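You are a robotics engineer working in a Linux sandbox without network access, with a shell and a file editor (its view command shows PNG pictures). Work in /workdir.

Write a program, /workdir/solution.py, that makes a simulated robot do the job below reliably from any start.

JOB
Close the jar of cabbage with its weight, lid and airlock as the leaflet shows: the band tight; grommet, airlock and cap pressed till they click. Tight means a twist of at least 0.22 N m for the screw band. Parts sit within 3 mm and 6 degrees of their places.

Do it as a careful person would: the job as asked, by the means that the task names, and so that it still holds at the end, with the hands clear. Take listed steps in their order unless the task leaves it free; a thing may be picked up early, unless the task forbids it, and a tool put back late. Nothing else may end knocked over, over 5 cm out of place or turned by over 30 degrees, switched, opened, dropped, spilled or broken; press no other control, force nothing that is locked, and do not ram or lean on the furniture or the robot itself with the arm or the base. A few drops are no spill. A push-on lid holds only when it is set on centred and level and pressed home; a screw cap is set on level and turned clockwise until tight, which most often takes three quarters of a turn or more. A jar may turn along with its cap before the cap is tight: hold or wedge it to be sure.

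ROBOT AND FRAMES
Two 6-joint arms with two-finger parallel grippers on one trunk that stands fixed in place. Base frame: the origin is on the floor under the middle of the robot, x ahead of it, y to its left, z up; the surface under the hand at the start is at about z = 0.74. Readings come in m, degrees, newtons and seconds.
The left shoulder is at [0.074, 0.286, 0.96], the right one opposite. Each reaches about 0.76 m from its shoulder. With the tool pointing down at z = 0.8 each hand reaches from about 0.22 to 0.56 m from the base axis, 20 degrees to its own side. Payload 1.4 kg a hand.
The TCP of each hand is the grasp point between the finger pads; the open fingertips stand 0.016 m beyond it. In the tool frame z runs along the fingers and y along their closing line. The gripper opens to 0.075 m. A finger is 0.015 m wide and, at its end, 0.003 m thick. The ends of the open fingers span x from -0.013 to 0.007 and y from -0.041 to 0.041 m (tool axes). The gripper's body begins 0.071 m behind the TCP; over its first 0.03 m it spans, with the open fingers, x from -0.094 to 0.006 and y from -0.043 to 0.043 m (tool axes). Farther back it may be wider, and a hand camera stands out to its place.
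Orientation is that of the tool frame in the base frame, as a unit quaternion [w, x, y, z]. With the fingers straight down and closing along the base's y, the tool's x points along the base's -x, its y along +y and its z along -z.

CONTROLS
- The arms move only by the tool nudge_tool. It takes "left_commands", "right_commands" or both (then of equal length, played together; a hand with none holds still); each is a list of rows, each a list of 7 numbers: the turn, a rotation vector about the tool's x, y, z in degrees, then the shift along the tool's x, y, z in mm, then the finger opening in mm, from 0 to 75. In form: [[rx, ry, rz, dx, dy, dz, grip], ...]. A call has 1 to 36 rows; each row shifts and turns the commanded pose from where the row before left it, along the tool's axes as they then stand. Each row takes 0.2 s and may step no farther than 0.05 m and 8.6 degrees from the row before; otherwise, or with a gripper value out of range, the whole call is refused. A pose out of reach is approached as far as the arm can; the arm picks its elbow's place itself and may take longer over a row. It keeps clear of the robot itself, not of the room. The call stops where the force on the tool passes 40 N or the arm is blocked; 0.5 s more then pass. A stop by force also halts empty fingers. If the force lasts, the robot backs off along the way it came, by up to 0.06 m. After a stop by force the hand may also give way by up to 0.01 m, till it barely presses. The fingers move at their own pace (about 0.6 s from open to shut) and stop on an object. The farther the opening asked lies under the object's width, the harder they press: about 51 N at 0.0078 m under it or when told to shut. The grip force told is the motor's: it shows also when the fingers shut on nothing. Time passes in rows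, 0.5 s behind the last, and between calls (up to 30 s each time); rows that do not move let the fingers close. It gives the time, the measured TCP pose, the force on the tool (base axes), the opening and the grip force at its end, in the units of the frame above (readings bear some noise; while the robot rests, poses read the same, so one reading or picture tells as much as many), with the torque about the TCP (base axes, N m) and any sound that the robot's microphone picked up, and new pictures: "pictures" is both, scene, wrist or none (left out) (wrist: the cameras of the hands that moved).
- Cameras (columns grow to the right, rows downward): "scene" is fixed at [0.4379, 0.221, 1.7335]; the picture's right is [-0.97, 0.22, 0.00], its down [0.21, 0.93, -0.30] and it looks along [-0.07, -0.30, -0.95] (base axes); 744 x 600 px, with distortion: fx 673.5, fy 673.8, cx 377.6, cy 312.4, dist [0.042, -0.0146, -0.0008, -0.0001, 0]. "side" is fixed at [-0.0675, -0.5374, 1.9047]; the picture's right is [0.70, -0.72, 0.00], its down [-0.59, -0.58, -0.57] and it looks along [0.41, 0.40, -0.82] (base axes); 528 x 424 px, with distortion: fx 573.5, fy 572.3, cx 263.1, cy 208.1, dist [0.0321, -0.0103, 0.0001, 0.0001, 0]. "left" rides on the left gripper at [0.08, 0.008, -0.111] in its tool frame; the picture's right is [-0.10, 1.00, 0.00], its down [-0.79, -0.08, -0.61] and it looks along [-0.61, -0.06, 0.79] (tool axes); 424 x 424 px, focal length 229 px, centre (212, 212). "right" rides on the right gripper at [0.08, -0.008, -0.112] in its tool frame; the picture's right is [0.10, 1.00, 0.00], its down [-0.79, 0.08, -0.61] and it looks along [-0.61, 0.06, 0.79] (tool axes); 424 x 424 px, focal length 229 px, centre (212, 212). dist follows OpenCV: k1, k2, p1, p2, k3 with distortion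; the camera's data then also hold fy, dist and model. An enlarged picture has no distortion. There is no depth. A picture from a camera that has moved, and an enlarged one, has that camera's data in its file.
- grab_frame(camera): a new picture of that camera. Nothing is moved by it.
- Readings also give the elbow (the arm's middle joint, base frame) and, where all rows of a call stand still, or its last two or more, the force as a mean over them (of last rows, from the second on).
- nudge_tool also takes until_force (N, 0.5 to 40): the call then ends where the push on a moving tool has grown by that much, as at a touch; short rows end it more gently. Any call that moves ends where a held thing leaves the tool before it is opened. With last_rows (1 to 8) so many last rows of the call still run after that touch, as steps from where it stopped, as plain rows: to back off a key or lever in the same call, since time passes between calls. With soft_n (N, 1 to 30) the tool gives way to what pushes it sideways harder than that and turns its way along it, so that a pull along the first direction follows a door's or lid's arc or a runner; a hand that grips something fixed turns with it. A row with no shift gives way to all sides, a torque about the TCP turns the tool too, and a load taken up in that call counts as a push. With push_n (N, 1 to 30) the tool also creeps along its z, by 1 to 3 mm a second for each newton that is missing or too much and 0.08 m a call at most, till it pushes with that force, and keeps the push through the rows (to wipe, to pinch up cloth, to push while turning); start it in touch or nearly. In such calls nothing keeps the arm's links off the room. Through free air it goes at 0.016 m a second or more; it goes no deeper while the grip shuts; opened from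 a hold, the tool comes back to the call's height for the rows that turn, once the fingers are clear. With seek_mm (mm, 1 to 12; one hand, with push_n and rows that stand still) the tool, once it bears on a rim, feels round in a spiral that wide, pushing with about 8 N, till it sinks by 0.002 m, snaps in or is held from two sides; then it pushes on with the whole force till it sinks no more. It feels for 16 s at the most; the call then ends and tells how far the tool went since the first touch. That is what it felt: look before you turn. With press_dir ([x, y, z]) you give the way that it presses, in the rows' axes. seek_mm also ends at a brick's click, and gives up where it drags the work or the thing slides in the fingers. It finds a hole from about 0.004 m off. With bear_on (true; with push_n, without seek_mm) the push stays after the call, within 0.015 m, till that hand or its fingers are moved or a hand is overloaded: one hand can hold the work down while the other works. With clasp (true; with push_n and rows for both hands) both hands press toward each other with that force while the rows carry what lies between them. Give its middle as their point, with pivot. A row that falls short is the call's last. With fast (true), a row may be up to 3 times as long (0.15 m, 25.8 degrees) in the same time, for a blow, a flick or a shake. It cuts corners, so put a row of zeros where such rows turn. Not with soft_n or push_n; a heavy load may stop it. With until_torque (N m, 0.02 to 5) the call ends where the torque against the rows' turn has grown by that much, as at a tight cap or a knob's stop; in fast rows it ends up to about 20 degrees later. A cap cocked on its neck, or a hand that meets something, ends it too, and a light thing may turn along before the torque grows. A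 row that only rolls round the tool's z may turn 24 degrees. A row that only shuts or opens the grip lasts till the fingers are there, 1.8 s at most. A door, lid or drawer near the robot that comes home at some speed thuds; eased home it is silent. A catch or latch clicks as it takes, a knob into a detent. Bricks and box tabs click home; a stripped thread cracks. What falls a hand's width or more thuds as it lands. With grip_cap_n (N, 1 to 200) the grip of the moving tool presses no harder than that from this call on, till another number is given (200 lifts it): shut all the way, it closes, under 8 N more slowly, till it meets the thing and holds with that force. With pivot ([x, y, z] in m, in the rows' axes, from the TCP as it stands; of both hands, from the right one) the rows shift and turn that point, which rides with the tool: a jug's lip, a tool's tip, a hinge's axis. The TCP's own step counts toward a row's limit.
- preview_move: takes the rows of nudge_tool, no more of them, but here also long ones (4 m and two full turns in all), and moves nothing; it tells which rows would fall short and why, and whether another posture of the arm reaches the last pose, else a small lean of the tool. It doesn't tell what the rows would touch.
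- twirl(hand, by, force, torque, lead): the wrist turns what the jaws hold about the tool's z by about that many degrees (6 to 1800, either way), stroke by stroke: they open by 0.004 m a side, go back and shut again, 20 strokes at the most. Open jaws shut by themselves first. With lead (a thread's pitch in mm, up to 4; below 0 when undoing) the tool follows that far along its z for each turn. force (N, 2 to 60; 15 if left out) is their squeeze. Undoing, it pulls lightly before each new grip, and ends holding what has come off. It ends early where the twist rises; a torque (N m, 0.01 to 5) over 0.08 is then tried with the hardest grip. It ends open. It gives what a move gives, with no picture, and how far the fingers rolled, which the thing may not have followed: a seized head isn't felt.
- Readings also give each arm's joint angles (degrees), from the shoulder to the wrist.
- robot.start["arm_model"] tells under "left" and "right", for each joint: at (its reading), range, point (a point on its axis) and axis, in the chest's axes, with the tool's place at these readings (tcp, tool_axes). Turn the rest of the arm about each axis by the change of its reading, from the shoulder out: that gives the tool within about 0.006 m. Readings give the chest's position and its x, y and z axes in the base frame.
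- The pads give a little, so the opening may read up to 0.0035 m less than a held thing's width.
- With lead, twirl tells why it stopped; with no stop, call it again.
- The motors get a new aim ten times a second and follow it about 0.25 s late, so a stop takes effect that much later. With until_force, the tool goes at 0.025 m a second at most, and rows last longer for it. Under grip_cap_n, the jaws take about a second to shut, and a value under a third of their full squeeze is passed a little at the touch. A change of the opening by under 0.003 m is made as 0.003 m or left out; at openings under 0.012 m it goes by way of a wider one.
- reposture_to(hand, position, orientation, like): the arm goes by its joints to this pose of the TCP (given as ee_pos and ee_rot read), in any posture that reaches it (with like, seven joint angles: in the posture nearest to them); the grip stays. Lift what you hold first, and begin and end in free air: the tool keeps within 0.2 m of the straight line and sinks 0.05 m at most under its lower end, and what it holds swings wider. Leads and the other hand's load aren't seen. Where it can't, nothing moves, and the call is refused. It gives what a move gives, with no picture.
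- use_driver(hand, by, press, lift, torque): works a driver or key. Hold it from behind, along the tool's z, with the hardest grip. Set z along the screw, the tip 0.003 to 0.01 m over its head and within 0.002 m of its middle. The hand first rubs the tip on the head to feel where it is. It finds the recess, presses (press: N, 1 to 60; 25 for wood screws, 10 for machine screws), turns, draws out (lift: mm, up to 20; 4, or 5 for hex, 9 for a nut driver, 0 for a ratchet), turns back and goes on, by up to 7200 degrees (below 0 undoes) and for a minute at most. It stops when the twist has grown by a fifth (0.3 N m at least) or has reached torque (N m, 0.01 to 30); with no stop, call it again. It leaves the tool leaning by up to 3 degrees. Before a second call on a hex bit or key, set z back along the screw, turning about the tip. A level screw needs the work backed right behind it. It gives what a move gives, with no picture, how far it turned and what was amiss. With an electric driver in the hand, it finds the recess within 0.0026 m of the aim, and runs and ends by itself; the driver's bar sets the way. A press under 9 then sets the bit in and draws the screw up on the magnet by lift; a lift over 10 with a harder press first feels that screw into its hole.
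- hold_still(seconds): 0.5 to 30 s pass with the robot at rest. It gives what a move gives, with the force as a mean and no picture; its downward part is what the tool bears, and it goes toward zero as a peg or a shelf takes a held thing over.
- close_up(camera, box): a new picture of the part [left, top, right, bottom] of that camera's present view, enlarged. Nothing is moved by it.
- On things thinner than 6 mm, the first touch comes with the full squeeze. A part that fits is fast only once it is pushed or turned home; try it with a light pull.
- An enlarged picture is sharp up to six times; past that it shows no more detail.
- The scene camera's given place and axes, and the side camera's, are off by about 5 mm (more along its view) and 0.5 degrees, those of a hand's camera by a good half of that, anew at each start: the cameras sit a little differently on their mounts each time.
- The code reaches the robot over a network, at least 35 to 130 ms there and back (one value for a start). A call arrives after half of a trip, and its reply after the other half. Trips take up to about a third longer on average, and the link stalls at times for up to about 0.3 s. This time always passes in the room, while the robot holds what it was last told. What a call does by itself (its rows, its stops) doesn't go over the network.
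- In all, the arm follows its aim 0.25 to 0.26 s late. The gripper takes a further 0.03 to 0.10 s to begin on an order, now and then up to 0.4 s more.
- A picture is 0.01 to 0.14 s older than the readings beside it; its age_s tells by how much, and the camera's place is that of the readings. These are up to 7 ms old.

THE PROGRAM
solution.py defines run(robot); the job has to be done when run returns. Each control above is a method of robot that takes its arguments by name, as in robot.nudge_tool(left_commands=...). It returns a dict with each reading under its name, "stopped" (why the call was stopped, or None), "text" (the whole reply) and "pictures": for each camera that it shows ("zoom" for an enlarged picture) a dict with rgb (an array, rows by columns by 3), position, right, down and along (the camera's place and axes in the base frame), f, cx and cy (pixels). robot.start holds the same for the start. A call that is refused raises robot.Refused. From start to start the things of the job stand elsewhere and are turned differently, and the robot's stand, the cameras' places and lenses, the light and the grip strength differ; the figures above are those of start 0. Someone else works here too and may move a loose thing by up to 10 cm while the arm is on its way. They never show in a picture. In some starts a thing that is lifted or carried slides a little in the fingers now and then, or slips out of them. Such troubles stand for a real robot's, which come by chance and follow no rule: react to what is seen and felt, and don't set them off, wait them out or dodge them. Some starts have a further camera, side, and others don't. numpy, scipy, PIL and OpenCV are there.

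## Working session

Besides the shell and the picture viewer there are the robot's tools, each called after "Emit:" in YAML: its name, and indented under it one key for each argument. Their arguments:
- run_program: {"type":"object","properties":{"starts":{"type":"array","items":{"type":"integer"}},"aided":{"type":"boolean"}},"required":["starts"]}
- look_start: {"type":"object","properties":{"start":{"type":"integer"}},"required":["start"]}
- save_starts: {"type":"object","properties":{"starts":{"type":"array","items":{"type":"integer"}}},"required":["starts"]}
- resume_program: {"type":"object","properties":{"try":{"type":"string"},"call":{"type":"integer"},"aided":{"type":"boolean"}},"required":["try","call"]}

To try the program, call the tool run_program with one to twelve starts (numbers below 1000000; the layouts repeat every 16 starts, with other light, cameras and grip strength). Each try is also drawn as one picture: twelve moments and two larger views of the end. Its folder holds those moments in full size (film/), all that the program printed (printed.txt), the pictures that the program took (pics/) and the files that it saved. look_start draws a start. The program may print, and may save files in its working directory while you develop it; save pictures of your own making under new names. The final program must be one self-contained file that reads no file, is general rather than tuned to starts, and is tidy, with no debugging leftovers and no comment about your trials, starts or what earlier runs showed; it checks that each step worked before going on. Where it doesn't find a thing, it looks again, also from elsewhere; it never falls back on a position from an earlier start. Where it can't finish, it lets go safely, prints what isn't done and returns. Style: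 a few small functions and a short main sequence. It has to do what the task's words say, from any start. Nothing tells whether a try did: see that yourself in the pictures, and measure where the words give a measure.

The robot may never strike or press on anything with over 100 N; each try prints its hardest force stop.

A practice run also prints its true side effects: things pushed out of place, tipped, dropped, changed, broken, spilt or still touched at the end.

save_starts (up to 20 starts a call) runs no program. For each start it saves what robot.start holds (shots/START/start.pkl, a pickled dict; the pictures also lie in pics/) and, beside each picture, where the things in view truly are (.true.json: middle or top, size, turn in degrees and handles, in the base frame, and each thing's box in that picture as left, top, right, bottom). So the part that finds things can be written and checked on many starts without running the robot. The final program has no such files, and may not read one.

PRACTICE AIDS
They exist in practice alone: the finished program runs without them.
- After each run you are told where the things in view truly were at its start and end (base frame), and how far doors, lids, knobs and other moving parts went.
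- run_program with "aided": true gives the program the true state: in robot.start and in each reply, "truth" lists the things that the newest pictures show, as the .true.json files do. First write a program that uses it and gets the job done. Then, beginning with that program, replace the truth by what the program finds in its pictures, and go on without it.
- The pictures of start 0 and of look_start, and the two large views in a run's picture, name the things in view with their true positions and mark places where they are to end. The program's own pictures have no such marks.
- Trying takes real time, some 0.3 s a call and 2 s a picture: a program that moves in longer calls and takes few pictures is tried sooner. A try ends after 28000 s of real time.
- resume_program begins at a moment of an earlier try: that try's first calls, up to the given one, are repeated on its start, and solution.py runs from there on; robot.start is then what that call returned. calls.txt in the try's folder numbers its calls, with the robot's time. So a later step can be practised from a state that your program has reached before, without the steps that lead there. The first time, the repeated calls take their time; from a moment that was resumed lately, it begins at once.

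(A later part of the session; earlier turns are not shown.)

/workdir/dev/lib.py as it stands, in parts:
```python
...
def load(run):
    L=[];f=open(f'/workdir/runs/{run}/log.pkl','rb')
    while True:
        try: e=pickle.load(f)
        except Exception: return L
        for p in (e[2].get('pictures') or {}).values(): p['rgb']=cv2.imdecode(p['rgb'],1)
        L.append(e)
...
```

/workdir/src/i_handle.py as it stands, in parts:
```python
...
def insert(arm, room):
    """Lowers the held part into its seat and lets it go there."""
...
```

```bash
cd /workdir; cat src/j_fasten.py dev/wrap.py dev/lib.py dev/mk.sh dev/sum.sh dev/ed.py
```

```text
# ---------------------------------------------------------------- pressing and screwing home

FINGERTIPS = np.array([0.006, 0, 0.016])  # between the fingers' foremost corners
PRESS_OPENING = {'grommet': 0.013, 'body': 0.0285, 'cap': 0.02}


def pressing_pose(arms, top):
    """The arm and the tool pose that can press hardest on a point with the fingertips, and that force."""
    az, lean = (v.ravel() for v in np.meshgrid(np.arange(-180, 180, 10) * RAD, np.arange(7.5, 51, 2.5) * RAD))
    poses, options = frame(leaning(az, lean), top - leaning(az, lean) @ FINGERTIPS), []
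    for arm in arms:
        q = arm.solve(poses)
        force = strength(arm.side, q + arm.offsets, top - arm.shift)
        usable = np.minimum(leeway(q), leeway(arm.solve(shifted(poses, 0.02 * UP)))) > 3 * RAD
        options += [(min(force[i], 36) - 12 * lean[i], arm, poses[i], min(force[i], 38)) for i in np.flatnonzero(usable)]
    return max(options, key=lambda option: option[0])[1:]


def press_home(cell, name):
    """Presses a part down with two fingertips, harder and harder, till it clicks."""
    room, top = cell.room, mouth(cell.room, name)
    arm, tool, most = pressing_pose(cell.arms, top)
    arm.other.park(room)
    arm.grip, clicks = PRESS_OPENING[name], arm.clicks
    arm.travel(room, arm.solve(shifted(tool, 0.02 * UP)))
    for gap, reach in ((0.02, 0.015), (0.005, 0.005), (0.004, 0.003)):
        arm.settle(shifted(tool, gap * UP))
        register(arm, room, reach, top[2] + 0.02)
    arm.settle(shifted(tool, 0.004 * UP), 0.6 * MM)
    arm.glide(shifted(tool, -0.004 * UP), 2 * MM)
    for force in np.arange(2, most + 1, 2):
        if arm.clicks > clicks or (arm.pose() - tool)[2, 3] < -0.02 or not arm.bear([tool] * 2, force, top):
            break
        arm.keep_over(tool, 0.3)
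    arm.relax()
    arm.glide(shifted(tool, 0.02 * UP))
    if arm.clicks == clicks:
        raise Failed(f'the {name} did not click')
    room[name] = frame(p=np.r_[room[name][:2, 3], seat_pose(room, name, SEATS[name].home)[2, 3]])


def longest_stroke(arms, room):
    """The grasp with which the band can be turned farthest while pressed down, and by how many radians."""
    ways, T, options = grasps('band'), seat_pose(room, 'band', SEATS['band'].home + 2), []
    wanted = (ways.merit > -0.6) & (ways.poses[:, 0, 2, 2] < -0.6)
    for arm, values in zip(arms, rate(arms, room.without('band'), ways, T, wanted)):
        q = arm.solve(T @ ways.poses)
        good = (values > -np.inf) & (leeway(q) > 5 * RAD) & (strength(arm.side, q + arm.offsets, T[:3, 3] - arm.shift) > 22)
        good &= np.abs(q - np.roll(q, 1, 1)).max(2) < 1
        runs = np.cumprod([np.roll(good, k, 1) for k in range(18)], 0).sum(0)
        value = np.minimum(runs, 13) + 5 * ways.merit[:, None]
        w, spin = np.unravel_index(value.argmax(), value.shape)
        options.append((Move(value[w, spin], arm, ways.width[w], ways.opening[w], ways.poses[w, spin], None), runs[w, spin] - 1))
    move, steps = max(options, key=lambda option: option[0].value)
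    if steps < 2:
        raise Failed('no hand can turn the band')
    return move, steps * 12 * RAD


def turn_stroke(arm, start, axis, stroke):
    """Turns the gripped band clockwise, pressing down so that the jar stays. Gives the angle turned and whether it is tight."""
    force, firm = 16, 0
    for angle_ in np.arange(0, stroke + 1e-6, 6 * RAD)[1:]:
        tool = turned(start, -angle_ * UP, axis)
        if not arm.bear([tool], force, axis) or (arm.pose() - start)[2, 3] < -0.015:
            break
        arm.keep_over(tool, 0.2)
        firm = firm + 1 if arm.reply[arm.side + '_ft_torque'][2] > 0.33 else 0
        if firm == 3:
            break
    return angle_, firm == 3


def screw_band(cell):
    room = cell.room
    move, stroke = longest_stroke(cell.arms, room)
    arm, axis, total = move.arm, room['band'][:3, 3], 0
    room['band'] = frame(p=axis)
    start = reach_for(room, 'band', move)
    while total < 5 * np.pi:
        arm.set_grip(0, 200)
        if abs(arm.width - move.width) > 0.005:
            break
        turn, tight = turn_stroke(arm, start, axis, stroke)
        arm.relax()
        arm.set_grip(move.opening)
        if tight:
            return arm.glide(backed(arm.goal, 0.04))
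        total += turn
        start = shifted(start, -UP * turn / (2 * np.pi) * 4 * MM)
        arm.move(arm.solve(np.array([turned(start, -a * UP, axis) for a in np.linspace(turn, 0, 12)])) + arm.lead)
        arm.settle(start, 1.2 * MM, 4)
    arm.set_grip(move.opening)
    raise Failed('the band does not get tight')


# ---------------------------------------------------------------- the job

def work_on(cell, name):
    """Takes a part as far toward its place as one go allows; tells whether it is home."""
    room, seat = cell.room, SEATS[name]
    take_stock(cell)
    if name in room.stacked():
        gather(cell)
        inspect(cell, name, seat.home, 0.018)
    else:
        locate(cell, name)
    if not seated(room, name):
        move = plan(cell.arms, room, name)
        take(room, name, move)
        if move.place is not None:
            set_down(move.arm, room, [move.place])
            return False
        line_up(move.arm, room)
        insert(move.arm, room)
        inspect(cell, name, min(seat.release, seat.home + 5) if name in ('band', *PRESS_OPENING) else seat.home, 0.006)
    if not seated(room, name):
        raise Failed(f'the {name} sits askew')
    if name == 'band':
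        screw_band(cell)
        room[name] = seat_pose(room, name, seat.home)
    elif name in PRESS_OPENING:
        press_home(cell, name)
    return True


def recover(cell):
    """After a mishap: notes a part that has slipped out, and sets down one that is still held."""
    room = cell.room
    for arm in cell.arms:
        arm.relax()
        if arm.load and not arm.gripping:
            room[arm.load.name], arm.load = arm.pose() @ arm.load.pose, None
    for arm in cell.arms:
        if arm.load:
            take_stock(cell)
            set_down(arm, room, rests(room, arm.load.name))


def install(cell, name):
    """Works on a part till it is home, starting afresh after each mishap."""
    for _ in range(8):
        try:
            recover(cell)
            if work_on(cell, name):
                return
        except Failed as mishap:
            print(f'{name}: {mishap}')
    raise Failed(f'the {name} could not be put in place')


def run(robot):
    cell, done = Cell(robot), []
    try:
        survey(cell)
        for arm in cell.arms:
            warm_up(arm, cell.room)
        for name in PARTS:
            install(cell, name)
            done.append(name)
        cell.park()
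        print('the jar is closed')
    except Failed as reason:
        print(f'{reason}; not done: {", ".join(PARTS[len(done):])}')


# ================================================================ dev wrapper
import os, pickle, contextlib, traceback, sys, time, zlib
np.set_printoptions(precision=2, suppress=True, linewidth=200)
TN={'fermenting jar':'jar','clay weight':'weight','sealing ring':'ring','pierced lid':'lid','screw band':'band','rubber grommet':'grommet','airlock body':'body','float bell':'bell','airlock cap':'cap','lid board':'lid board','airlock board':'airlock board','airlock leaflet':'leaflet'}
class Spy:
    def __init__(s, robot):
        s._r = robot; s.start = robot.start; s.Refused = robot.Refused; s.n = 0; s.truth = {}
        s._f = open('log.pkl', 'wb'); s._put('start', {}, robot.start)
    def _put(s, name, kw, r):
        e = dict(r)
        if e.get('pictures'): e['pictures'] = {k: dict(p, rgb=cv2.imencode('.png', p['rgb'])[1]) for k, p in e['pictures'].items()}
        pickle.dump((name, kw, e), s._f); s._f.flush()
        for t in r.get('truth') or []:
            if t['name'] in TN: s.truth[TN[t['name']]] = t
    def __getattr__(s, name):
        def call(**kw):
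            r = getattr(s._r, name)(**kw); s.n += 1; s._put(name, kw, r)
            if r.get('stopped') or r.get('heard'): print(f'  [{s.n}] STOPPED:' if r.get('stopped') else f'  [{s.n}]', r['stopped'] or '', r.get('heard') or '')
            return r
        return call
_main = run
def run(robot):
    global SPY
    with open('out.txt', 'w', buffering=1) as f, contextlib.redirect_stdout(f):
        SPY = Spy(robot); t0 = time.process_time()
        try: _main(SPY)
        except BaseException: traceback.print_exc(file=f)
        print('calls', SPY.n, 'cpu', round(time.process_time() - t0))
_vi = View.__init__
def _init(s, *a, **k): _vi(s, *a, **k); s.gains = a[1] if len(a) > 1 else 1; s.n = SPY.n if 'SPY' in globals() else 0
View.__init__ = _init
_fit = fit
def fit(views, shape, T, prior, slack=1.5 * MM, who=None):
    m = _fit(views, shape, T, prior, slack)
    if who not in ('polish', '<genexpr>', '<listcomp>', 'recognise') and 'SPY' in globals():
        nm = lambda sh: next((k for k, v in SHAPES.items() if v is sh), None) or ([(nm(a), b) for a, b in sh.members] if hasattr(sh, 'members') else 2 * getattr(sh, 'half', 0))
        with open('fits.pkl', 'ab') as f:
            pickle.dump((who, nm(shape), [(v.n, v.camera, [(nm(a), b) for a, b in v.screens]) for v in views], T, tuple(m)), f)
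    return m
def _fmt(T0,T): return difference(T,T0)/np.repeat([MM,RAD],3)
def _trace(name,after=None,before=None):
    f=globals().get(name)
    if f is None: return
    def safe(h,*a,**k):
        try: h and h(*a,**k)
        except Exception as e: print('trace error',name,repr(e))
    def g(*a,**k):
        safe(before,*a,**k)
        try: r=f(*a,**k)
        except Failed: _last['failed']=name;raise
        safe(after,r,*a,**k)
        return r
    globals()[name]=g
_last={}
_fit2=fit
def fit(views,shape,T,prior,slack=1.5*MM):
    m=_fit2(views,shape,T,prior,slack,who=sys._getframe(1).f_code.co_name);_last.update(m=m,T=T,views=views,shape=shape);return m
def P_(*a): print(f'  [{SPY.n}]',*a)
def tr_(name):
    t,j=SPY.truth.get(name),SPY.truth.get('jar')
    return '' if not t or not j else f"TRUE {np.round(np.array(t['centre'])*1000-np.array(j['centre'])*[1000,1000,0]-[0,0,740+SHAPES[name].height*500])} t{t['tilt']}"
def rel_(room,name): return np.round((room[name][:3,3]-room['jar'][:3,3]*[1,1,0])/MM-[0,0,740+SHAPES[name].height*500],1),f't{angle(room[name][:3,2],UP)/RAD:.0f}'
def save_(cell,tag):
    pickle.dump(([{k:v for k,v in a.__dict__.items() if k not in('robot','other','wide','load')} for a in cell.arms+cell.cameras],dict(cell.room),SPY.start,SPY.n),open(f'state_{tag}.pkl','wb'))
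def _rec(r,views,room,name,spot):
    b=r[0];riv=next((x for x in r if angle(x.pose[:3,2],b.pose[:3,2])>25*RAD),b)
    P_('recognise',name,len(views),f'sh {b.share:.2f} ev {b.evidence:.1f} riv {riv.evidence:.1f} t{angle(b.pose[:3,2],UP)/RAD:.0f}',b.pose[:2,3])
_trace('recognise',_rec)
_trace('install',None,lambda cell,name:(print('=====',name,SPY.n,'cpu',round(time.process_time())),save_(cell,name)))
_trace('locate',lambda r,cell,name:P_('located',name,*rel_(cell.room,name),tr_(name)))
_trace('match_jar',lambda m,cam,room,*a:P_('jar',round(m.share,2),(m.pose-room.stack()[1])[:2,3]/MM,*[SPY.truth['jar'][k] for k in('centre','yaw','tilt') if 'jar' in SPY.truth]))
_trace('plan',lambda m,arms,room,name:P_('plan',m.arm.side,'lean',round(np.arctan2(-m.pick[2,0],-m.pick[2,2])/RAD),'w',m.width/MM,m.pick[:3,3]/MM,'value',round(m.value,2),None if m.place is None else (m.place[:3,3],m.place[:3,2])))
_trace('register',lambda r,arm,room,*a:P_('register',arm.side,round(_last['m'].share,2),_fmt(_last['m'].pose,room.stack()[1])[:3]))
_trace('measure',lambda m,views,room,name,*a:P_('  measure',name,[round(float(judge(v,SHAPES[name],m.pose)[0]),2) for v in views],'moved',_fmt(room[name],m.pose)[:5].round(1),'at',*rel_(Room(room,**{name:m.pose}),name),tr_(name)))
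_trace('aim_at',lambda r,arm,room,name:P_('aim',name,round(_last['m'].share,2),*rel_(room,name),tr_(name)))
_trace('take',lambda r,room,name,move:P_('took',name,'width',round(move.arm.width/MM,1),move.arm.reply[move.arm.side+'_grip_force']))
_trace('lower',lambda r,arm,T,*a:P_('lowered, left',round(r/MM,1),_fmt(T,arm.pose()).round(1)))
_trace('inspect',lambda r,cell,name,*a:P_('INSPECT',name,np.round(off_seat(cell.room,name),1),tr_(name)))
_trace('pressing_pose',lambda r,*a:P_('pressing',r[0].side,'lean',round(angle(-r[1][:3,2],UP)/RAD),'most',round(r[2])))
_trace('longest_stroke',lambda r,*a:P_('stroke',r[0].arm.side,'lean',round(np.arctan2(-r[0].pick[2,0],-r[0].pick[2,2])/RAD),round(r[1]/RAD)))
_trace('turn_stroke',lambda r,arm,start,*a:P_('turned',round(r[0]/RAD),r[1],'z',round((arm.pose()-start)[2,3]/MM,1)))
_bear=Arm.bear
def _b(s,poses,force,point,ahead=0.):
    r=_bear(s,poses,force,point,ahead)
    with open('bear.txt','a') as f: print(SPY.n,sys._getframe(1).f_code.co_name,force,r,_fmt(poses[-1],s.pose()).round(1),s.reply[s.side+'_force'],s.reply[s.side+'_ft_torque'],round(s.width/MM,1),s.reply.get('heard') or '',file=f)
    return r
Arm.bear=_b
if os.path.exists('/workdir/dev/resume.txt'):
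    _path,_part=open('/workdir/dev/resume.txt').read().split()
    def survey(cell):
        A,R,start,n=pickle.load(open(f'/workdir/runs/{_path}/state_{_part}.pkl','rb'))
        for a,d in zip(cell.arms+cell.cameras,A): a.__dict__.update(d)
        cell.room.update(R);SPY.n=n;open('first.txt','w').write(str(n))
    def warm_up(arm,room): pass
    _ci=Cell.__init__
    def _c(s,robot): robot.start=pickle.load(open(f'/workdir/runs/{_path}/state_{_part}.pkl','rb'))[2];_ci(s,robot)
    Cell.__init__=_c
    _install=install
    def install(cell,name):
        if PARTS.index(name)>=PARTS.index(_part): _install(cell,name)
import glob,pickle,sys,json,time,os
for _f in sorted(glob.glob('/workdir/src/*.py')): exec(compile(open(_f).read(),_f,'exec'))
sys.path.insert(0,'/workdir/dev')
from mont import mont
np.set_printoptions(precision=2,suppress=True,linewidth=200)
TN={'fermenting jar':'jar','clay weight':'weight','sealing ring':'ring','pierced lid':'lid','screw band':'band','rubber grommet':'grommet','airlock body':'body','float bell':'bell','airlock cap':'cap','lid board':'lid board','airlock board':'airlock board','airlock leaflet':'leaflet'}
def truth(n):
    t={}
    for k in (n%16,n%16+16):
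        for f in glob.glob(f'/workdir/shots/{k}/pics/*.true.json'):
            t.update({TN[x['name']]:x for x in json.load(open(f))['things'] if x['name'] in TN})
    return t
def overlay(v,items,crop=None,z=1,gamma=0.7):
    im=cv2.resize((255*(v.rgb/255.)**gamma).astype(np.uint8),None,fx=z,fy=z,interpolation=cv2.INTER_CUBIC)
    for sh,T in items:
        X,u,n,w,_=v.outline(sh,T)
        for p,k in zip((u+.5)*z-.5,w): cv2.circle(im,tuple(np.round(p*16).astype(int)),10,(0,255,0) if k>=1 else (255,0,255),-1,cv2.LINE_AA,4)
    if crop:
        sh,T=items[0];r=sh.size*v.scale(T[:3,3])*crop*z;c=v.pixel(T[:3,3])*z
        im=cv2.warpAffine(im,np.array([[1,0,int(r-c[0])],[0,1,int(r-c[1])]],float),(int(2*r),int(2*r)))
    return im
def grid(v,T,R,H,k=8,gamma=.7):
    a=T[:3,2];e=unit(np.cross(a,v.eye-T[:3,3]));r,h=np.meshgrid(np.arange(-R*k,R*k)/k,np.arange((H+5)*k,-5*k,-1)/k)
    u=v.pixel(T[:3,3]+(r[...,None]*e+(h[...,None]-H/2)*a)*MM).astype(np.float32)
    im=cv2.remap((255*(v.rgb/255)**gamma).astype(np.uint8),u,None,cv2.INTER_CUBIC)
    for hh in range(0,int(H)+5,5):
        y=int((H+5-hh)*k);cv2.putText(im,str(hh),(0,y+4),0,.4,(255,255,0))
        for rr in range(-int(R//5)*5,int(R),5): cv2.circle(im,(int((R+rr)*k),y),1,(255,0,0),-1)
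    return im
def sub(f,a,b):
    s=open(f).read();assert a in s,(f,a);open(f,'w').write(s.replace(a,b))
def dots(v,sh,T,crop=1.25,size=330,more=()):
    z=size/(2*crop*sh.size*v.scale(T[:3,3]));c=v.pixel(T[:3,3]);A=np.array([[z,0,size/2-c[0]*z],[0,z,size/2-c[1]*z]])
    im=cv2.warpAffine(np.clip(255*(v.rgb/255)**.8,0,255).astype(np.uint8),A,(size,size),flags=cv2.INTER_CUBIC)
    for sh,T in [(sh,T),*more]:
      X,u,n,w,_=v.outline(sh,T)
      if len(X)==0: continue
      sp=max(.13*sh.step*v.scale(T[:3,3]),1);o,s=v.crossings(u,n,int(2.5*sp)+2);m=(s*np.exp(-.5*(o/sp)**2)).max(1)
      for p,k in zip(u@A[:,:2].T+A[:,2],m): cv2.circle(im,tuple(np.round(p*16).astype(int)),20,(int(255*(1-k)),int(255*k),0),-1,cv2.LINE_AA,4)
    return im
def load(run):
    L=[];f=open(f'/workdir/runs/{run}/log.pkl','rb')
    while True:
        try: e=pickle.load(f)
        except Exception: return L
        for p in (e[2].get('pictures') or {}).values(): p['rgb']=cv2.imdecode(p['rgb'],1)
        L.append(e)
def shape_of(k): return SHAPES[k] if isinstance(k,str) else Stack([(shape_of(a),b) for a,b in k]) if isinstance(k,list) else Fingers(k)
def fits(run):
    L=load(run);out=[];f=open(f'/workdir/runs/{run}/fits.pkl','rb');sh=shape_of
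    first=int(open(f'/workdir/runs/{run}/first.txt').read()) if os.path.exists(f'/workdir/runs/{run}/first.txt') else 0
    while True:
        try: who,name,V,T,m=pickle.load(f)
        except EOFError: return out
        views=[]
        for n,C,S in V:
            v=View(L[n-first][2]['pictures']['zoom']);v.camera=C;v.screens=[(sh(a),b) for a,b in S];v.n=n;views.append(v)
        out.append((who,name,views,T,Match(*m)))
def state(path):
    A,R,start,n=pickle.load(open(path,'rb'))
    class Rb: pass
    r=Rb();r.start=start
    arms=[Arm(r,s) for s in('right','left')];arms[0].other,arms[1].other=arms[1],arms[0]
    for a,d in zip(arms,A): a.__dict__.update(d)
    return arms,Room(R)
def show(run,pick=lambda who,name,n:True,size=330,cols=4,crop=1.3):
    ims=[];lab=[]
    for who,name,V,T,m in fits(run):
        nm=name if isinstance(name,str) else 'stack' if isinstance(name,list) else 'fingers'
        if pick(who,nm,V[0].n):
            for v in V: ims.append(dots(v,shape_of(name),m.pose,crop=crop,size=size));lab.append(f'{v.n} {who} {nm} {m.share:.2f}')
    mont(ims,'/tmp/m.png',cols,size,lab)
def dataset(n):
    run=os.path.basename(glob.glob(f'/workdir/runs/0[23][90]_start{n}')[0]);L=load(run)
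    room,surveyed,tr,d,data=pickle.load(open(f'/workdir/runs/{run}/views.pkl','rb'));out={}
    for k,V in data.items():
        out[k]=[]
        for i,C,g,S in V:
            v=View(L[i][2]['pictures']['zoom'],g);v.camera=C;v.screens=[(shape_of(a),b) for a,b in S];v.n=i;out[k].append(v)
    return Room(room),out,{TN[t['name']]:t for t in L[0][2]['truth']},L
#!/bin/bash
# usage: mk.sh probe.py  -> solution.py = src + probe + wrapper
cd /workdir; cat src/*.py $@ dev/wrap.py > solution.py; python3 -m py_compile solution.py
#!/bin/bash
# usage: sum.sh 032  -> one summary per run
for d in /workdir/runs/$1_start*; do echo "## $(basename $d): $(grep -v '^  \[' $d/out.txt | sed -e 's/===== \([a-z]*\) \([0-9]*\) cpu.*/[\1 \2]/' | cut -c1-160 | tr '\n' ' ')"; grep -E 'STOPPED|thud|crack' $d/out.txt | cut -c1-150 | head -8; done
def sub(f,a,b):
    f='/workdir/'+f;s=open(f).read();assert a in s,(f,a);open(f,'w').write(s.replace(a,b))
def cut(f,a,b,new):
    f='/workdir/'+f;s=open(f).read();i=s.index(a);j=s.index(b,i+1) if b else len(s);open(f,'w').write(s[:i]+new+s[j:])
```

```bash
cd /workdir; dev/sum.sh 032 | cut -c1-900
```

```text
## 032_start64: [weight 53] [ring 161] [lid 233] [band 347] [grommet 565] [body 648] body: the body is not seen in the fingers body: the right arm was stopped: stopped in row 11 (right hand): the held thing left the tool; the commanded pose is now the measured one body: the body is not seen in the fingers [bell 883] [cap 936] cap: the jar is not seen where it was cap: there is no place to set the cap down cap: there is no place to set the cap down cap: there is no place to set the cap down cap: there is no place to set the cap down cap: there is no place to set the cap down cap: there is no place to set the cap down cap: there is no place to set the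 cap down the cap could not be put in place; not done: cap calls 1003 cpu 219 
  [723] STOPPED: stopped in row 11 (right hand): the held thing left the tool; the commanded pose is now the measured one thud
## 032_start65: [weight 43] weight: the weight is not seen in the fingers [ring 167] [lid 240] [band 292] [grommet 502] grommet: the grommet is not seen in the fingers grommet: the grommet is not seen in the fingers grommet: the grommet is not seen in the fingers [body 820] body: the body did not click body: the body is not seen in the fingers body: there is no place to set the body down body: there is no place to set the body down body: there is no place to set the body down body: there is no place to set the body down body: there is no place to set the body down the body could not be put in place; not done: body, bell, cap calls 1045 cpu 180 
## 032_start66: [weight 50] [ring 131] [lid 193] [band 267] [grommet 602] grommet: the right arm was stopped: stopped in row 1 (right hand): the held thing left the tool; the commanded pose is now the measured one grommet: the grommet was not found grommet: the grommet was not found grommet: no hand gets near the grommet grommet: no hand gets near the grommet grommet: no hand gets near the grommet grommet: no hand gets near the grommet grommet: no hand gets near the grommet the grommet could not be put in place; not done: grommet, body, bell, cap calls 887 cpu 212 
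  [621] STOPPED: stopped in row 1 (right hand): the held thing left the tool; the commanded pose is now the measured one 
## 032_start67: [weight 50] [ring 128] [lid 197] lid: the fingers did not get the lid [band 316] [grommet 530] [body 666] [bell 782] [cap 840] cap: the cap is not seen in the fingers the jar is closed calls 971 cpu 176 
## 032_start68: [weight 44] [ring 99] [lid 180] [band 260] [grommet 486] [body 627] body: the body did not click body: the body did not click [bell 898] bell: the bell sits askew [cap 975] the jar is closed calls 1151 cpu 161 
  [751] STOPPED: stopped in row 2 (right hand): the arm was blocked (hand on something outside); the commanded pose is now the measured one 
## 032_start69: [weight 46] [ring 117] [lid 181] lid: the right arm was stopped: stopped in row 11 (right hand): the held thing left the tool; the commanded pose is now the measured one lid: the lid was not found lid: the lid was not found lid: the lid was not found lid: the lid was not found lid: the lid was not found lid: the right arm was stopped: stopped in row 1 (right hand): the arm was blocked; the commanded pose is now the measured one lid: the lid was not found the lid could not be put in place; not done: lid, band, grommet, body, bell, cap calls 917 cpu 585 
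  [208] STOPPED: stopped in row 11 (right hand): the held thing left the tool; the commanded pose is now the measured one thud
  [209]  thud
  [795] STOPPED: stopped in row 1 (right hand): the arm was blocked; the commanded pose is now the measured one 
## 032_start70: [weight 53] [ring 151] [lid 220] [band 287] [grommet 553] grommet: the right arm was stopped: stopped in row 1 (right hand): the held thing left the tool; the commanded pose is now the measured one grommet: the grommet was not found grommet: the grommet was not found grommet: the grommet was not found grommet: the grommet was not found grommet: the grommet was not found grommet: the grommet was not found grommet: the grommet was not found the grommet could not be put in place; not done: grommet, body, bell, cap calls 1293 cpu 449 
  [574] STOPPED: stopped in row 1 (right hand): the held thing left the tool; the commanded pose is now the measured one 
## 032_start71: [weight 50] [ring 116] [lid 182] [band 233] [grommet 424] grommet: the left arm was stopped: stopped in row 1 (left hand): the held thing left the tool; the commanded pose is now the measured one grommet: the place is out of the scene camera's sight grommet: the place is out of the scene camera's sight grommet: the place is out of the scene camera's sight grommet: the place is out of the scene camera's sight grommet: the place is out of the scene camera's sight grommet: the place is out of the scene camera's sight the grommet could not be put in place; not done: grommet, body, bell, cap calls 561 cpu 120 
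  [482] STOPPED: stopped in row 1 (left hand): the held thing left the tool; the commanded pose is now the measured one 
## 032_start72: [weight 48] weight: the weight was not found [ring 263] [lid 340] [band 424] [grommet 664] [body 753] body: the body is not where it was body: the body is not where it was body: the body is not where it was body: the body is not where it was body: the right arm was stopped: stopped in row 1 (right hand): the arm was blocked (hand on something outside); the commanded pose is now the measured one body: the body did not click body: the body is not seen on the jar the body could not be put in place; not done: body, bell, cap calls 1026 cpu 293 
  [828] STOPPED: stopped in row 1 (right hand): the arm was blocked (hand on something outside); the commanded pose is now the measured one 
  [1014]  thud
  [1016]  thud, thud
## 032_start76: [weight 43] [ring 136] [lid 208] [band 290] [grommet 513] [body 654] [bell 739] [cap 828] the jar is closed calls 961 cpu 146 
## 032_start77: [weight 47] [ring 124] [lid 176] [band 240] band: the left arm has no clear way [grommet 519] grommet: the right arm was stopped: stopped in row 1 (right hand): the held thing left the tool; the commanded pose is now the measured one grommet: no hand gets near the grommet grommet: no hand gets near the grommet grommet: no hand gets near the grommet grommet: no hand gets near the grommet grommet: no hand gets near the grommet grommet: no hand gets near the grommet grommet: no hand gets near the grommet the grommet could not be put in place; not done: grommet, body, bell, cap calls 626 cpu 103 
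  [551] STOPPED: stopped in row 1 (right hand): the held thing left the tool; the commanded pose is now the measured one 
## 032_start78: [weight 48] weight: the jar is not seen where it was weight: the fingers did not get the weight [ring 204] [lid 251] [band 358] band: the band does not get tight [grommet 675] grommet: the right arm was stopped: stopped in row 20 (right hand): the held thing left the tool; the commanded pose is now the measured one grommet: no way to grasp the grommet grommet: no way to grasp the grommet grommet: no way to grasp the grommet grommet: no way to grasp the grommet grommet: no way to grasp the grommet grommet: no way to grasp the grommet grommet: no way to grasp the grommet the grommet could not be put in place; not done: grommet, body, bell, cap calls 775 cpu 204 
  [625] STOPPED: stopped in row 2 (right hand): the arm was blocked; the commanded pose is now the measured one 
  [702] STOPPED: stopped in row 20 (right hand): the held thing left the tool; the commanded pose is now the measured one thud
```

```bash
cd /workdir; grep -n "took" runs/032_start*/out.txt | awk '{print $1,$3,$4,$6,$7}' | sed 's/runs\/032_start//; s/\/out.txt:[0-9]*://' | sort -k3,3 -s | awk '{a[$3]=a[$3]" "$1":"$4"/"$5} END{for(k in a)print k,a[k]}'
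```

```text
bell  64:20.8/11.9 67:20.9/6.8 68:20.9/12.8 76:20.8/11.2
cap  64:39.9/12.4 67:39.8/13.2 67:39.8/12.8 68:39.7/15.3 68:40.3/14.6 76:40.0/13.5
weight  64:12.9/21.7 65:12.9/23.6 65:12.9/23.7 66:12.8/24.6 67:12.9/25.0 68:12.7/22.3 69:12.8/23.5 70:12.6/22.9 71:12.8/21.9 72:13.0/23.5 76:12.9/24.2 77:12.6/23.6 78:12.9/22.7 78:12.9/23.3
lid  64:23.8/21.8 65:23.8/21.0 66:23.9/25.6 67:23.2/20.3 68:23.6/25.8 69:23.2/24.1 70:23.0/22.6 71:23.9/21.6 72:23.0/20.2 76:23.5/24.2 77:23.7/21.9 78:23.8/20.8
body  64:33.3/14.2 64:33.0/14.4 64:33.0/12.3 64:33.0/13.8 65:7.5/28.3 65:33.3/9.7 65:33.1/15.3 67:33.1/14.9 68:33.6/9.5 72:32.6/12.9 72:32.6/16.9 76:32.6/10.9
ring  64:5.9/12.8 65:6.0/16.8 66:5.9/16.8 67:6.9/42.8 68:7.4/10.6 69:6.7/33.1 70:5.9/17.2 71:8.1/10.5 72:6.1/19.1 76:7.5/37.7 77:5.9/16.0 78:6.6/44.6
band  64:58.7/24.6 65:58.7/20.6 66:58.7/22.8 67:59.1/21.9 68:58.5/26.0 70:58.2/22.4 71:58.3/20.2 72:58.9/21.9 76:58.9/21.0 77:58.8/22.6 77:58.1/24.1 78:58.4/26.5
grommet  64:16.2/3.9 65:15.8/6.6 65:15.6/5.4 65:15.4/5.5 65:16.1/5.1 65:15.8/5.7 67:15.9/5.2 68:15.6/5.5 71:13.1/9.8 72:15.3/6.8 76:15.3/6.1 78:13.3/10.0
```

```bash
cd /workdir; cat > dev/calls.py <<'E'
import sys;sys.path.insert(0,'/workdir/dev')
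import pickle,numpy as np
run,a,b=sys.argv[1],int(sys.argv[2]),int(sys.argv[3])
f=open(f'/workdir/runs/{run}/log.pkl','rb');i=0
while i<=b:
    try: n,kw,r=pickle.load(f)
    except Exception: break
    if i>=a:
        side=next((s for s in('left','right') if s+'_commands' in kw),None)
        if side:
            rows=np.array(kw[side+'_commands'])
            print(i,side[0],len(rows),'rot',rows[:,:3].sum(0).round(1),'sh',rows[:,3:6].sum(0).round(1),'g',round(rows[-1,6],1),kw.get('grip_cap_n',''),'|',np.round(np.array(r[side+'_ee_pos'])*1000,1),'w',round(r[side+'_width']*1000,1),r[side+'_grip_force'],r[side+'_force'],(r['stopped'] or '')[:70],r.get('heard') or '')
        else: print(i,n,kw)
    i+=1
E
python3 dev/calls.py 032_start66 619 624; echo; python3 dev/calls.py 032_start71 440 484 | cut -c1-190; grep -n -A25 "===== grommet" runs/032_start71/out.txt | cut -c1-200
```

```text
619 r 3 rot [-0.  0.  0.] sh [-1.3  0.6 21.7] g 35.0  | [ 343.5 -226.1  762.3] w 34.6 0.0 [-2.1, -0.6, 0.9]  
620 r 1 rot [-0.  0.  0.] sh [-0.2  0.1  3. ] g 35.0  | [ 345.7 -225.2  759.6] w 34.6 0.0 [-1.0, 0.0, -0.6]  
621 r 1 rot [-0. -0.  0.] sh [ 0. -0.  0.] g 16.0 15 | [ 346.8 -225.6  759.8] w 15.7 6.7 [-1.1, 0.1, 0.0] stopped in row 1 (right hand): the held thing left the tool; the comma 
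622 l 1 rot [-0.1  0.1 -0.2] sh [1.4 1.2 0.2] g 75.0  | [ 106.1  559.4 1082.4] w 75.0 0.0 [1.0, 0.0, 0.8]  
623 r 1 rot [-0.  0. -0.] sh [0. 0. 0.] g 16.0  | [ 346.7 -225.5  759.8] w 15.7 6.9 [0.8, 0.6, 1.3]  
624 r 31 rot [36.  -1.9 74.1] sh [-155.5 -511.1 -277. ] g 16.0  | [ 107.  -561.4 1081.6] w 15.7 6.2 [1.5, -0.5, -1.3]  

440 r 3 rot [ 0. -0. -0.] sh [ 0.4 -0.2 21.9] g 24.0  | [ 263.1 -110.5  764.3] w 24.3 0.1 [-0.8, 0.5, -0.3]  
441 r 1 rot [ 0. -0. -0.] sh [ 0.1 -0.   3. ] g 24.0  | [ 262.9 -112.2  762.9] w 24.3 0.0 [-0.2, 0.6, 0.9]  
442 r 1 rot [-0.   0.1  0.1] sh [-0.3  0.8  1.8] g 24.0  | [ 262.1 -113.4  760.6] w 24.3 0.0 [-0.7, 0.0, 0.3]  
443 r 1 rot [-0. -0.  0.] sh [ 0. -0. -0.] g 9.0 15 | [ 261.8 -114.6  760.2] w 13.3 10.6 [-1.3, -0.6, 1.9]  
444 r 2 rot [-0. -0.  0.] sh [ 0. -0. -0.] g 9.0  | [ 262.1 -114.7  760.2] w 13.1 11.0 [-1.1, -0.5, 1.5]  
445 r 5 rot [0. 0. 0.] sh [ 23.   -0.3 -32.2] g 9.0  | [ 262.1 -116.4  791.8] w 13.1 9.8 [-0.4, 1.5, -0.8]  
446 r 31 rot [ -0.3 -81.7  61.8] sh [-185.2  -22.9  -43.6] g 9.0  | [367.6 211.9 825.9] w 13.1 10.4 [-0.1, 0.1, 0.9]  
447 close_up {'camera': 'right', 'box': [0, 0, 424, 424]}
448 r 5 rot [0.1 0.1 0.1] sh [24.  -4.2 20.9] g 9.0  | [367.6 210.  787.8] w 13.1 10.3 [-0.6, -1.3, 0.6]  
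449 r 1 rot [-0.2 -0.3 -0. ] sh [ 1.5 -1.   2.6] g 9.0  | [368.  210.4 784.9] w 13.1 10.7 [-0.9, -2.4, -0.1]  
450 r 1 rot [-0. -0. -0.] sh [ 2.3 -0.3  1.6] g 9.0  | [368.4 210.8 782.7] w 13.1 11.2 [0.4, 0.3, -0.1]  
451 r 1 rot [-0. -0. -0.] sh [ 1.6 -0.6  1.4] g 9.0  | [368.4 210.5 780.6] w 13.1 10.9 [-0.4, -1.2, 1.5]  
452 r 1 rot [-0. -0. -0.] sh [ 1.5 -0.4  1.4] g 9.0  | [368.6 210.9 780.4] w 13.1 11.2 [-1.1, -1.0, 1.1]  
453 r 1 rot [ 0.3  1.7 -0.3] sh [10.7 -2.7  0.4] g 9.0  | [369.3 211.2 779.9] w 13.1 10.3 [-0.5, -1.2, 3.5]  
454 r 1 rot [ 0.4  1.7 -0.3] sh [11.2 -2.5  0.4] g 9.0  | [369.2 211.1 779.5] w 13.1 10.9 [-0.7, -0.2, 4.5]  
455 r 1 rot [ 0.3  1.7 -0.3] sh [10.9 -2.4  0.6] g 9.0  | [369.1 211.3 779.1] w 13.1 10.8 [-0.9, -1.1, 4.6]  
456 r 1 rot [ 0.4  1.7 -0.3] sh [10.9 -2.4  0.6] g 9.0  | [369.  211.1 778.6] w 13.1 10.8 [-1.8, -1.9, 5.4]  
457 r 1 rot [ 0.3  1.7 -0.2] sh [10.8 -2.4  0.8] g 9.0  | [368.9 210.9 778.4] w 13.1 10.9 [-1.1, -0.5, 6.3]  
458 r 6 rot [-1.9 -8.4  1.2] sh [-54.7  12.   -5. ] g 9.0  | [369.9 211.8 780.5] w 13.1 10.4 [-1.1, -1.0, 0.5]  
459 r 1 rot [-0.  0.  0.] sh [-0. -0. -0.] g 24.0  | [369.9 211.7 780.4] w 24.1 0.0 [-0.3, -1.6, 1.1]  
460 r 5 rot [0. 0. 0.] sh [  0.1   1.5 -40. ] g 24.0  | [350.1 184.2 791.8] w 24.1 0.0 [0.8, 1.5, -0.7]  
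461 l 1 rot [0.2 0.6 0.5] sh [2.9 1.2 0.1] g 74.0  | [ 103.   557.9 1083.9] w 73.6 0.0 [0.9, 0.0, 0.6]  
462 r 2 rot [ 0.2  1.  -0.2] sh [ 7.3 -5.4  5.8] g 24.0  | [352.2 183.7 791.1] w 24.1 0.1 [-0.2, -0.7, -0.4]  
463 r 36 rot [54.5  8.9 44.8] sh [-194.8 -628.5 -237. ] g 24.0  | [ 436.2 -429.  1055.8] w 24.1 0.1 [1.6, 0.0, 1.6]  
464 r 23 rot [31.8  9.7 43.7] sh [  75.9 -354.1  -91.5] g 24.0  | [ 107.4 -562.3 1088.9] w 24.1 0.0 [1.5, -0.2, -0.4]  
465 close_up {'camera': 'scene', 'box': [254, 250, 443, 439]}
466 close_up {'camera': 'scene', 'box': [0, 0, 744, 600]}
467 close_up {'camera': 'scene', 'box': [468, 289, 526, 346]}
468 l 30 rot [55.  -9.2 82.9] sh [  98.5 -508.1  229.2] g 74.0  | [344.  224.7 835.7] w 73.6 0.0 [-0.9, 0.6, 0.5]  
469 close_up {'camera': 'left', 'box': [0, 0, 424, 424]}
470 close_up {'camera': 'left', 'box': [172, 95, 267, 190]}
471 l 17 rot [-19.7  38.1 -64.9] sh [-44.4  -5.4   9. ] g 35.0  | [389.2 224.8 840.5] w 34.6 0.0 [-2.1, -0.6, 0.4]  
472 close_up {'camera': 'left', 'box': [0, 0, 424, 424]}
473 close_up {'camera': 'left', 'box': [170, 111, 249, 191]}
474 l 5 rot [-0.5  0.1 -0.2] sh [ 0.1  2.9 35.6] g 35.0  | [385.3 226.  807.5] w 34.6 0.1 [-0.5, 0.3, 1.5]  
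475 l 1 rot [-0.1 -0.  -0.3] sh [-2.2  1.3  3.6] g 35.0  | [385.6 226.8 804. ] w 34.6 0.1 [-0.5, 0.2, 1.4]  
476 l 1 rot [-0.4  0.  -0.2] sh [-1.2  1.1  0.2] g 35.0  | [385.1 228.8 802.4] w 34.6 0.1 [-0.7, -0.4, 0.6]  
477 l 3 rot [ 0. -0. -0.] sh [ 0.5 -0.2 22. ] g 35.0  | [383.2 228.2 781.5] w 34.6 0.1 [0.5, -0.1, 0.4]  
478 l 1 rot [ 0. -0. -0.] sh [ 0.1 -0.   3. ] g 35.0  | [383.4 228.8 778.7] w 34.6 0.0 [0.2, -0.3, 0.2]  
479 l 1 rot [-0.1  0.2  0. ] sh [ 1.3 -0.4 -0.2] g 35.0  | [382.9 228.3 778.4] w 34.6 0.1 [0.0, 0.0, 0.4]  
480 l 1 rot [-0.   0.1  0.1] sh [ 0.7 -0.4 -0.5] g 35.0  | [382.6 227.3 778.3] w 34.6 0.1 [-1.0, 0.5, 0.5]  
481 l 1 rot [-0. -0. -0.] sh [ 0. -0.  0.] g 16.0 15 | [381.7 227.2 777.9] w 15.1 4.7 [-0.1, 1.3, 1.8]  
482 l 2 rot [-0. -0. -0.] sh [ 0. -0.  0.] g 16.0  | [381.8 227.6 778. ] w 15.1 6.5 [0.5, 0.3, 1.4] stopped in row 1 (left hand): the held thing left the tool; the comman 
483 l 1 rot [ 0. -0.  0.] sh [0. 0. 0.] g 16.0  | [381.9 227.6 778.2] w 15.3 6.4 [0.1, -0.5, -0.1]  
484 r 1 rot [ 0.1 -0.4  0. ] sh [-2.9  1.1 -1.1] g 24.0  | [ 107.8 -562.2 1089.1] w 24.1 0.1 [-0.8, 0.6, 0.2]  
129:===== grommet 424 cpu 72
130-  [429] jar 0.66 [1.5  2.99] [0.403, 0.016, 0.821] -69.0 0
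131-  [434] recognise grommet 2 sh 0.94 ev 5.0 riv 0.8 t180 [ 0.27 -0.12]
132-  [434] located grommet [-131.9 -133.1   -0.2] t180 TRUE [-132. -132.   -0.] t180
133-  [434] plan right lean 144 w 14.0 [  0.99   9.43 -13.69] value -0.35 (array([0.38, 0.22, 0.77]), array([0.71, 0.71, 0.  ]))
134-  [437] aim grommet 0.8 [-132.3 -133.4    2.1] t179 TRUE [-132. -132.   -0.] t180
135-  [445] took grommet width 13.1 9.8
136-  [458] lowered, left 3.7 [ 0.8  1.2  5.7  0.6 -0.1  0.2]
137-  [465] jar 0.66 [0.01 0.01] [0.403, 0.016, 0.821] -69.0 0
138-  [470] recognise grommet 2 sh 0.80 ev 3.7 riv 0.9 t90 [0.38 0.22]
139-  [470] located grommet [-24.  204.2  20. ] t90 TRUE [-24. 204.  20.] t90
140-  [470] plan left lean 84 w 21.0 [-7.78 -8.64  8.49] value 1.4 None
141-  [473] aim grommet 0.84 [-24.6 204.7  19.6] t90 TRUE [-24. 204.  20.] t90
142-  [482] STOPPED: stopped in row 1 (left hand): the held thing left the tool; the commanded pose is now the measured one 
143-grommet: the left arm was stopped: stopped in row 1 (left hand): the held thing left the tool; the commanded pose is now the measured one
144-  [486] jar 0.66 [0. 0.] [0.403, 0.016, 0.821] -69.0 0
145-  [491] recognise grommet 2 sh 0.06 ev -1.8 riv -1.9 t90 [0.37 0.22]
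146-  [497] recognise grommet 1 sh 0.35 ev 0.1 riv 0.0 t89 [0.52 0.31]
147-  [498] recognise grommet 1 sh 0.02 ev -0.4 riv -1.0 t126 [0.62 0.38]
148-  [499] recognise grommet 1 sh 0.31 ev 0.0 riv -0.1 t90 [0.52 0.31]
149-  [500] recognise grommet 1 sh 0.03 ev -0.1 riv -1.0 t90 [0.61 0.34]
150-  [501] recognise grommet 1 sh 0.00 ev -1.0 riv -1.0 t0 [0.72 0.41]
151-  [506] recognise grommet 2 sh 0.23 ev -1.7 riv -1.8 t139 [0.5 0.3]
152-  [511] recognise grommet 2 sh 0.28 ev -1.3 riv -1.6 t140 [0.5 0.3]
153-  [514] recognise grommet 1 sh 0.31 ev 0.0 riv 0.0 t91 [0.5  0.08]
154-  [515] recognise grommet 1 sh 0.49 ev 0.1 riv 0.0 t133 [0.53 0.05]
```

```bash
cd /workdir; python3 dev/calls.py 032_start69 203 210 | cut -c1-170; echo; python3 dev/calls.py 032_start64 718 724 | cut -c1-170; echo;  python3 dev/calls.py 032_start78 697 703 | cut -c1-170; grep -A8 "===== lid" runs/032_start69/out.txt | cut -c1-200; tail -30 runs/032_start69/printed.txt | cut -c1-250
```

```text
203 r 1 rot [0.  0.3 0.2] sh [ 1.2 -0.4  0.4] g 39.0  | [344.  133.8 794.4] w 40.3 0.0 [1.1, 0.1, 0.0]  
204 r 1 rot [-0.5  0.4 -0. ] sh [ 1.8 -0.2  0.3] g 39.0  | [343.5 132.5 793.7] w 40.3 0.1 [-1.7, -2.0, -0.1]  
205 r 1 rot [-0. -0. -0.] sh [ 0.  0. -0.] g 20.0 25 | [343.6 133.1 793.3] w 23.2 24.1 [-0.1, -0.4, 1.7]  
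206 r 2 rot [-0. -0. -0.] sh [ 0.  0. -0.] g 20.0  | [343.6 133.  793.2] w 23.2 23.6 [-0.2, -0.1, 1.2]  
207 r 6 rot [ 0. -0.  0.] sh [-10.1  -1.6 -38.7] g 20.0  | [340.5 127.4 816.4] w 23.2 24.1 [0.8, 1.4, -1.0]  
208 r 15 rot [ 6.2  0.2 23.1] sh [  81.4 -175.3 -144.1] g 20.0  | [394.6 -31.8 979.8] w 18.3 0.0 [0.1, -0.8, 0.4] stopped in row 11 (right hand): the held thing left the 
209 l 1 rot [-0.2 -0.1 -0. ] sh [ 0.8  0.8 -0.3] g 17.0  | [ 104.4  560.3 1087.6] w 16.5 0.2 [0.0, -0.9, 0.0]  thud
210 r 1 rot [ 0. -0.  0.] sh [ 0. -0. -0.] g 20.0  | [394.6 -31.8 979.8] w 18.3 0.0 [1.0, 0.5, -0.6]  

718 r 1 rot [-0.1 -0.1 -0.3] sh [-0.1  0.3 -0.8] g 48.0  | [ 403.7 -401.   753.7] w 47.9 0.0 [0.4, 0.5, 0.6]  
719 r 1 rot [ 0.  -0.   0.2] sh [ 0.4 -0.4 -1. ] g 48.0  | [ 403.7 -402.   753.9] w 47.9 0.0 [0.5, 0.0, 0.1]  
720 r 1 rot [-0. -0.  0.] sh [ 0.  0. -0.] g 29.0 15 | [ 403.9 -402.5  754.2] w 33.0 14.4 [0.3, -0.4, 0.8]  
721 r 2 rot [-0. -0.  0.] sh [ 0.  0. -0.] g 29.0  | [ 403.9 -402.2  754.1] w 33.0 14.8 [0.3, 0.6, -0.4]  
722 r 6 rot [-0. -0.  0.] sh [-28.2   4.4 -27.9] g 29.0  | [ 399.1 -400.9  788.8] w 33.0 14.4 [0.2, 0.1, -1.6]  
723 r 35 rot [   6.4   50.2 -147.8] sh [-361.5   80.9 -189.9] g 29.0  | [ 425.1 -355.9  901.4] w 30.4 0.1 [-2.5, 1.1, -0.4] stopped in row 11 (right hand): the held thing
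724 l 1 rot [0.4 0.3 0.4] sh [-2.1 -2.8 -0.8] g 75.0  | [ 109.9  561.2 1088.2] w 73.6 0.0 [0.1, -1.1, -2.5]  

697 r 1 rot [-0.  -0.2  0. ] sh [-2.2 -0.7  1.7] g 24.0  | [ 577.  -251.6  761. ] w 24.1 0.1 [-0.1, 0.2, 0.1]  
698 r 1 rot [ 0.1 -0.1  0.2] sh [-1.7 -0.9  0.9] g 24.0  | [ 575.9 -251.6  759.1] w 24.1 0.0 [-1.2, 0.1, 0.5]  
699 r 1 rot [-0. -0. -0.] sh [0. 0. 0.] g 9.0 15 | [ 575.  -251.4  756.8] w 13.3 9.7 [2.4, -1.5, 0.5]  
700 r 2 rot [-0. -0. -0.] sh [0. 0. 0.] g 9.0  | [ 574.6 -250.9  756.6] w 13.3 10.2 [1.8, 0.4, 1.4]  
701 r 5 rot [0. 0. 0.] sh [ 23.9  -1.4 -32. ] g 9.0  | [ 570.3 -249.6  784.1] w 13.3 10.0 [-1.4, 0.9, -0.4]  
702 r 36 rot [   0.5  -37.4 -153.6] sh [ 423.9   78.7 -154.3] g 9.0  | [ 379.4  -48.  1049.5] w 12.3 0.1 [0.6, -1.0, -1.3] stopped in row 20 (right hand): the held thing 
703 l 1 rot [-0.  -0.1  0.2] sh [ 1.5 -1.3  1.1] g 75.0  | [ 109.2  558.3 1078.1] w 74.9 0.0 [-0.3, 0.6, 0.4]  
===== lid 181 cpu 39
  [187] jar 0.66 [ 0.13 -0.14] [0.402, -0.075, 0.821] -90.0 0
  [192] recognise lid 2 sh 0.89 ev 4.9 riv 2.0 t0 [0.35 0.12]
  [192] located lid [-50.9 191.5  18.1] t0 TRUE [-51. 190.  18.] t0
  [192] plan right lean 12 w 25.0 [-0.84 -1.46 17.76] value 2.67 None
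  [197] aim lid 0.81 [-50.7 191.9  18.5] t0 TRUE [-51. 190.  18.] t0
  [207] took lid width 23.2 24.1
  [208] STOPPED: stopped in row 11 (right hand): the held thing left the tool; the commanded pose is now the measured one thud
lid: the right arm was stopped: stopped in row 11 (right hand): the held thing left the tool; the commanded pose is now the measured one
```

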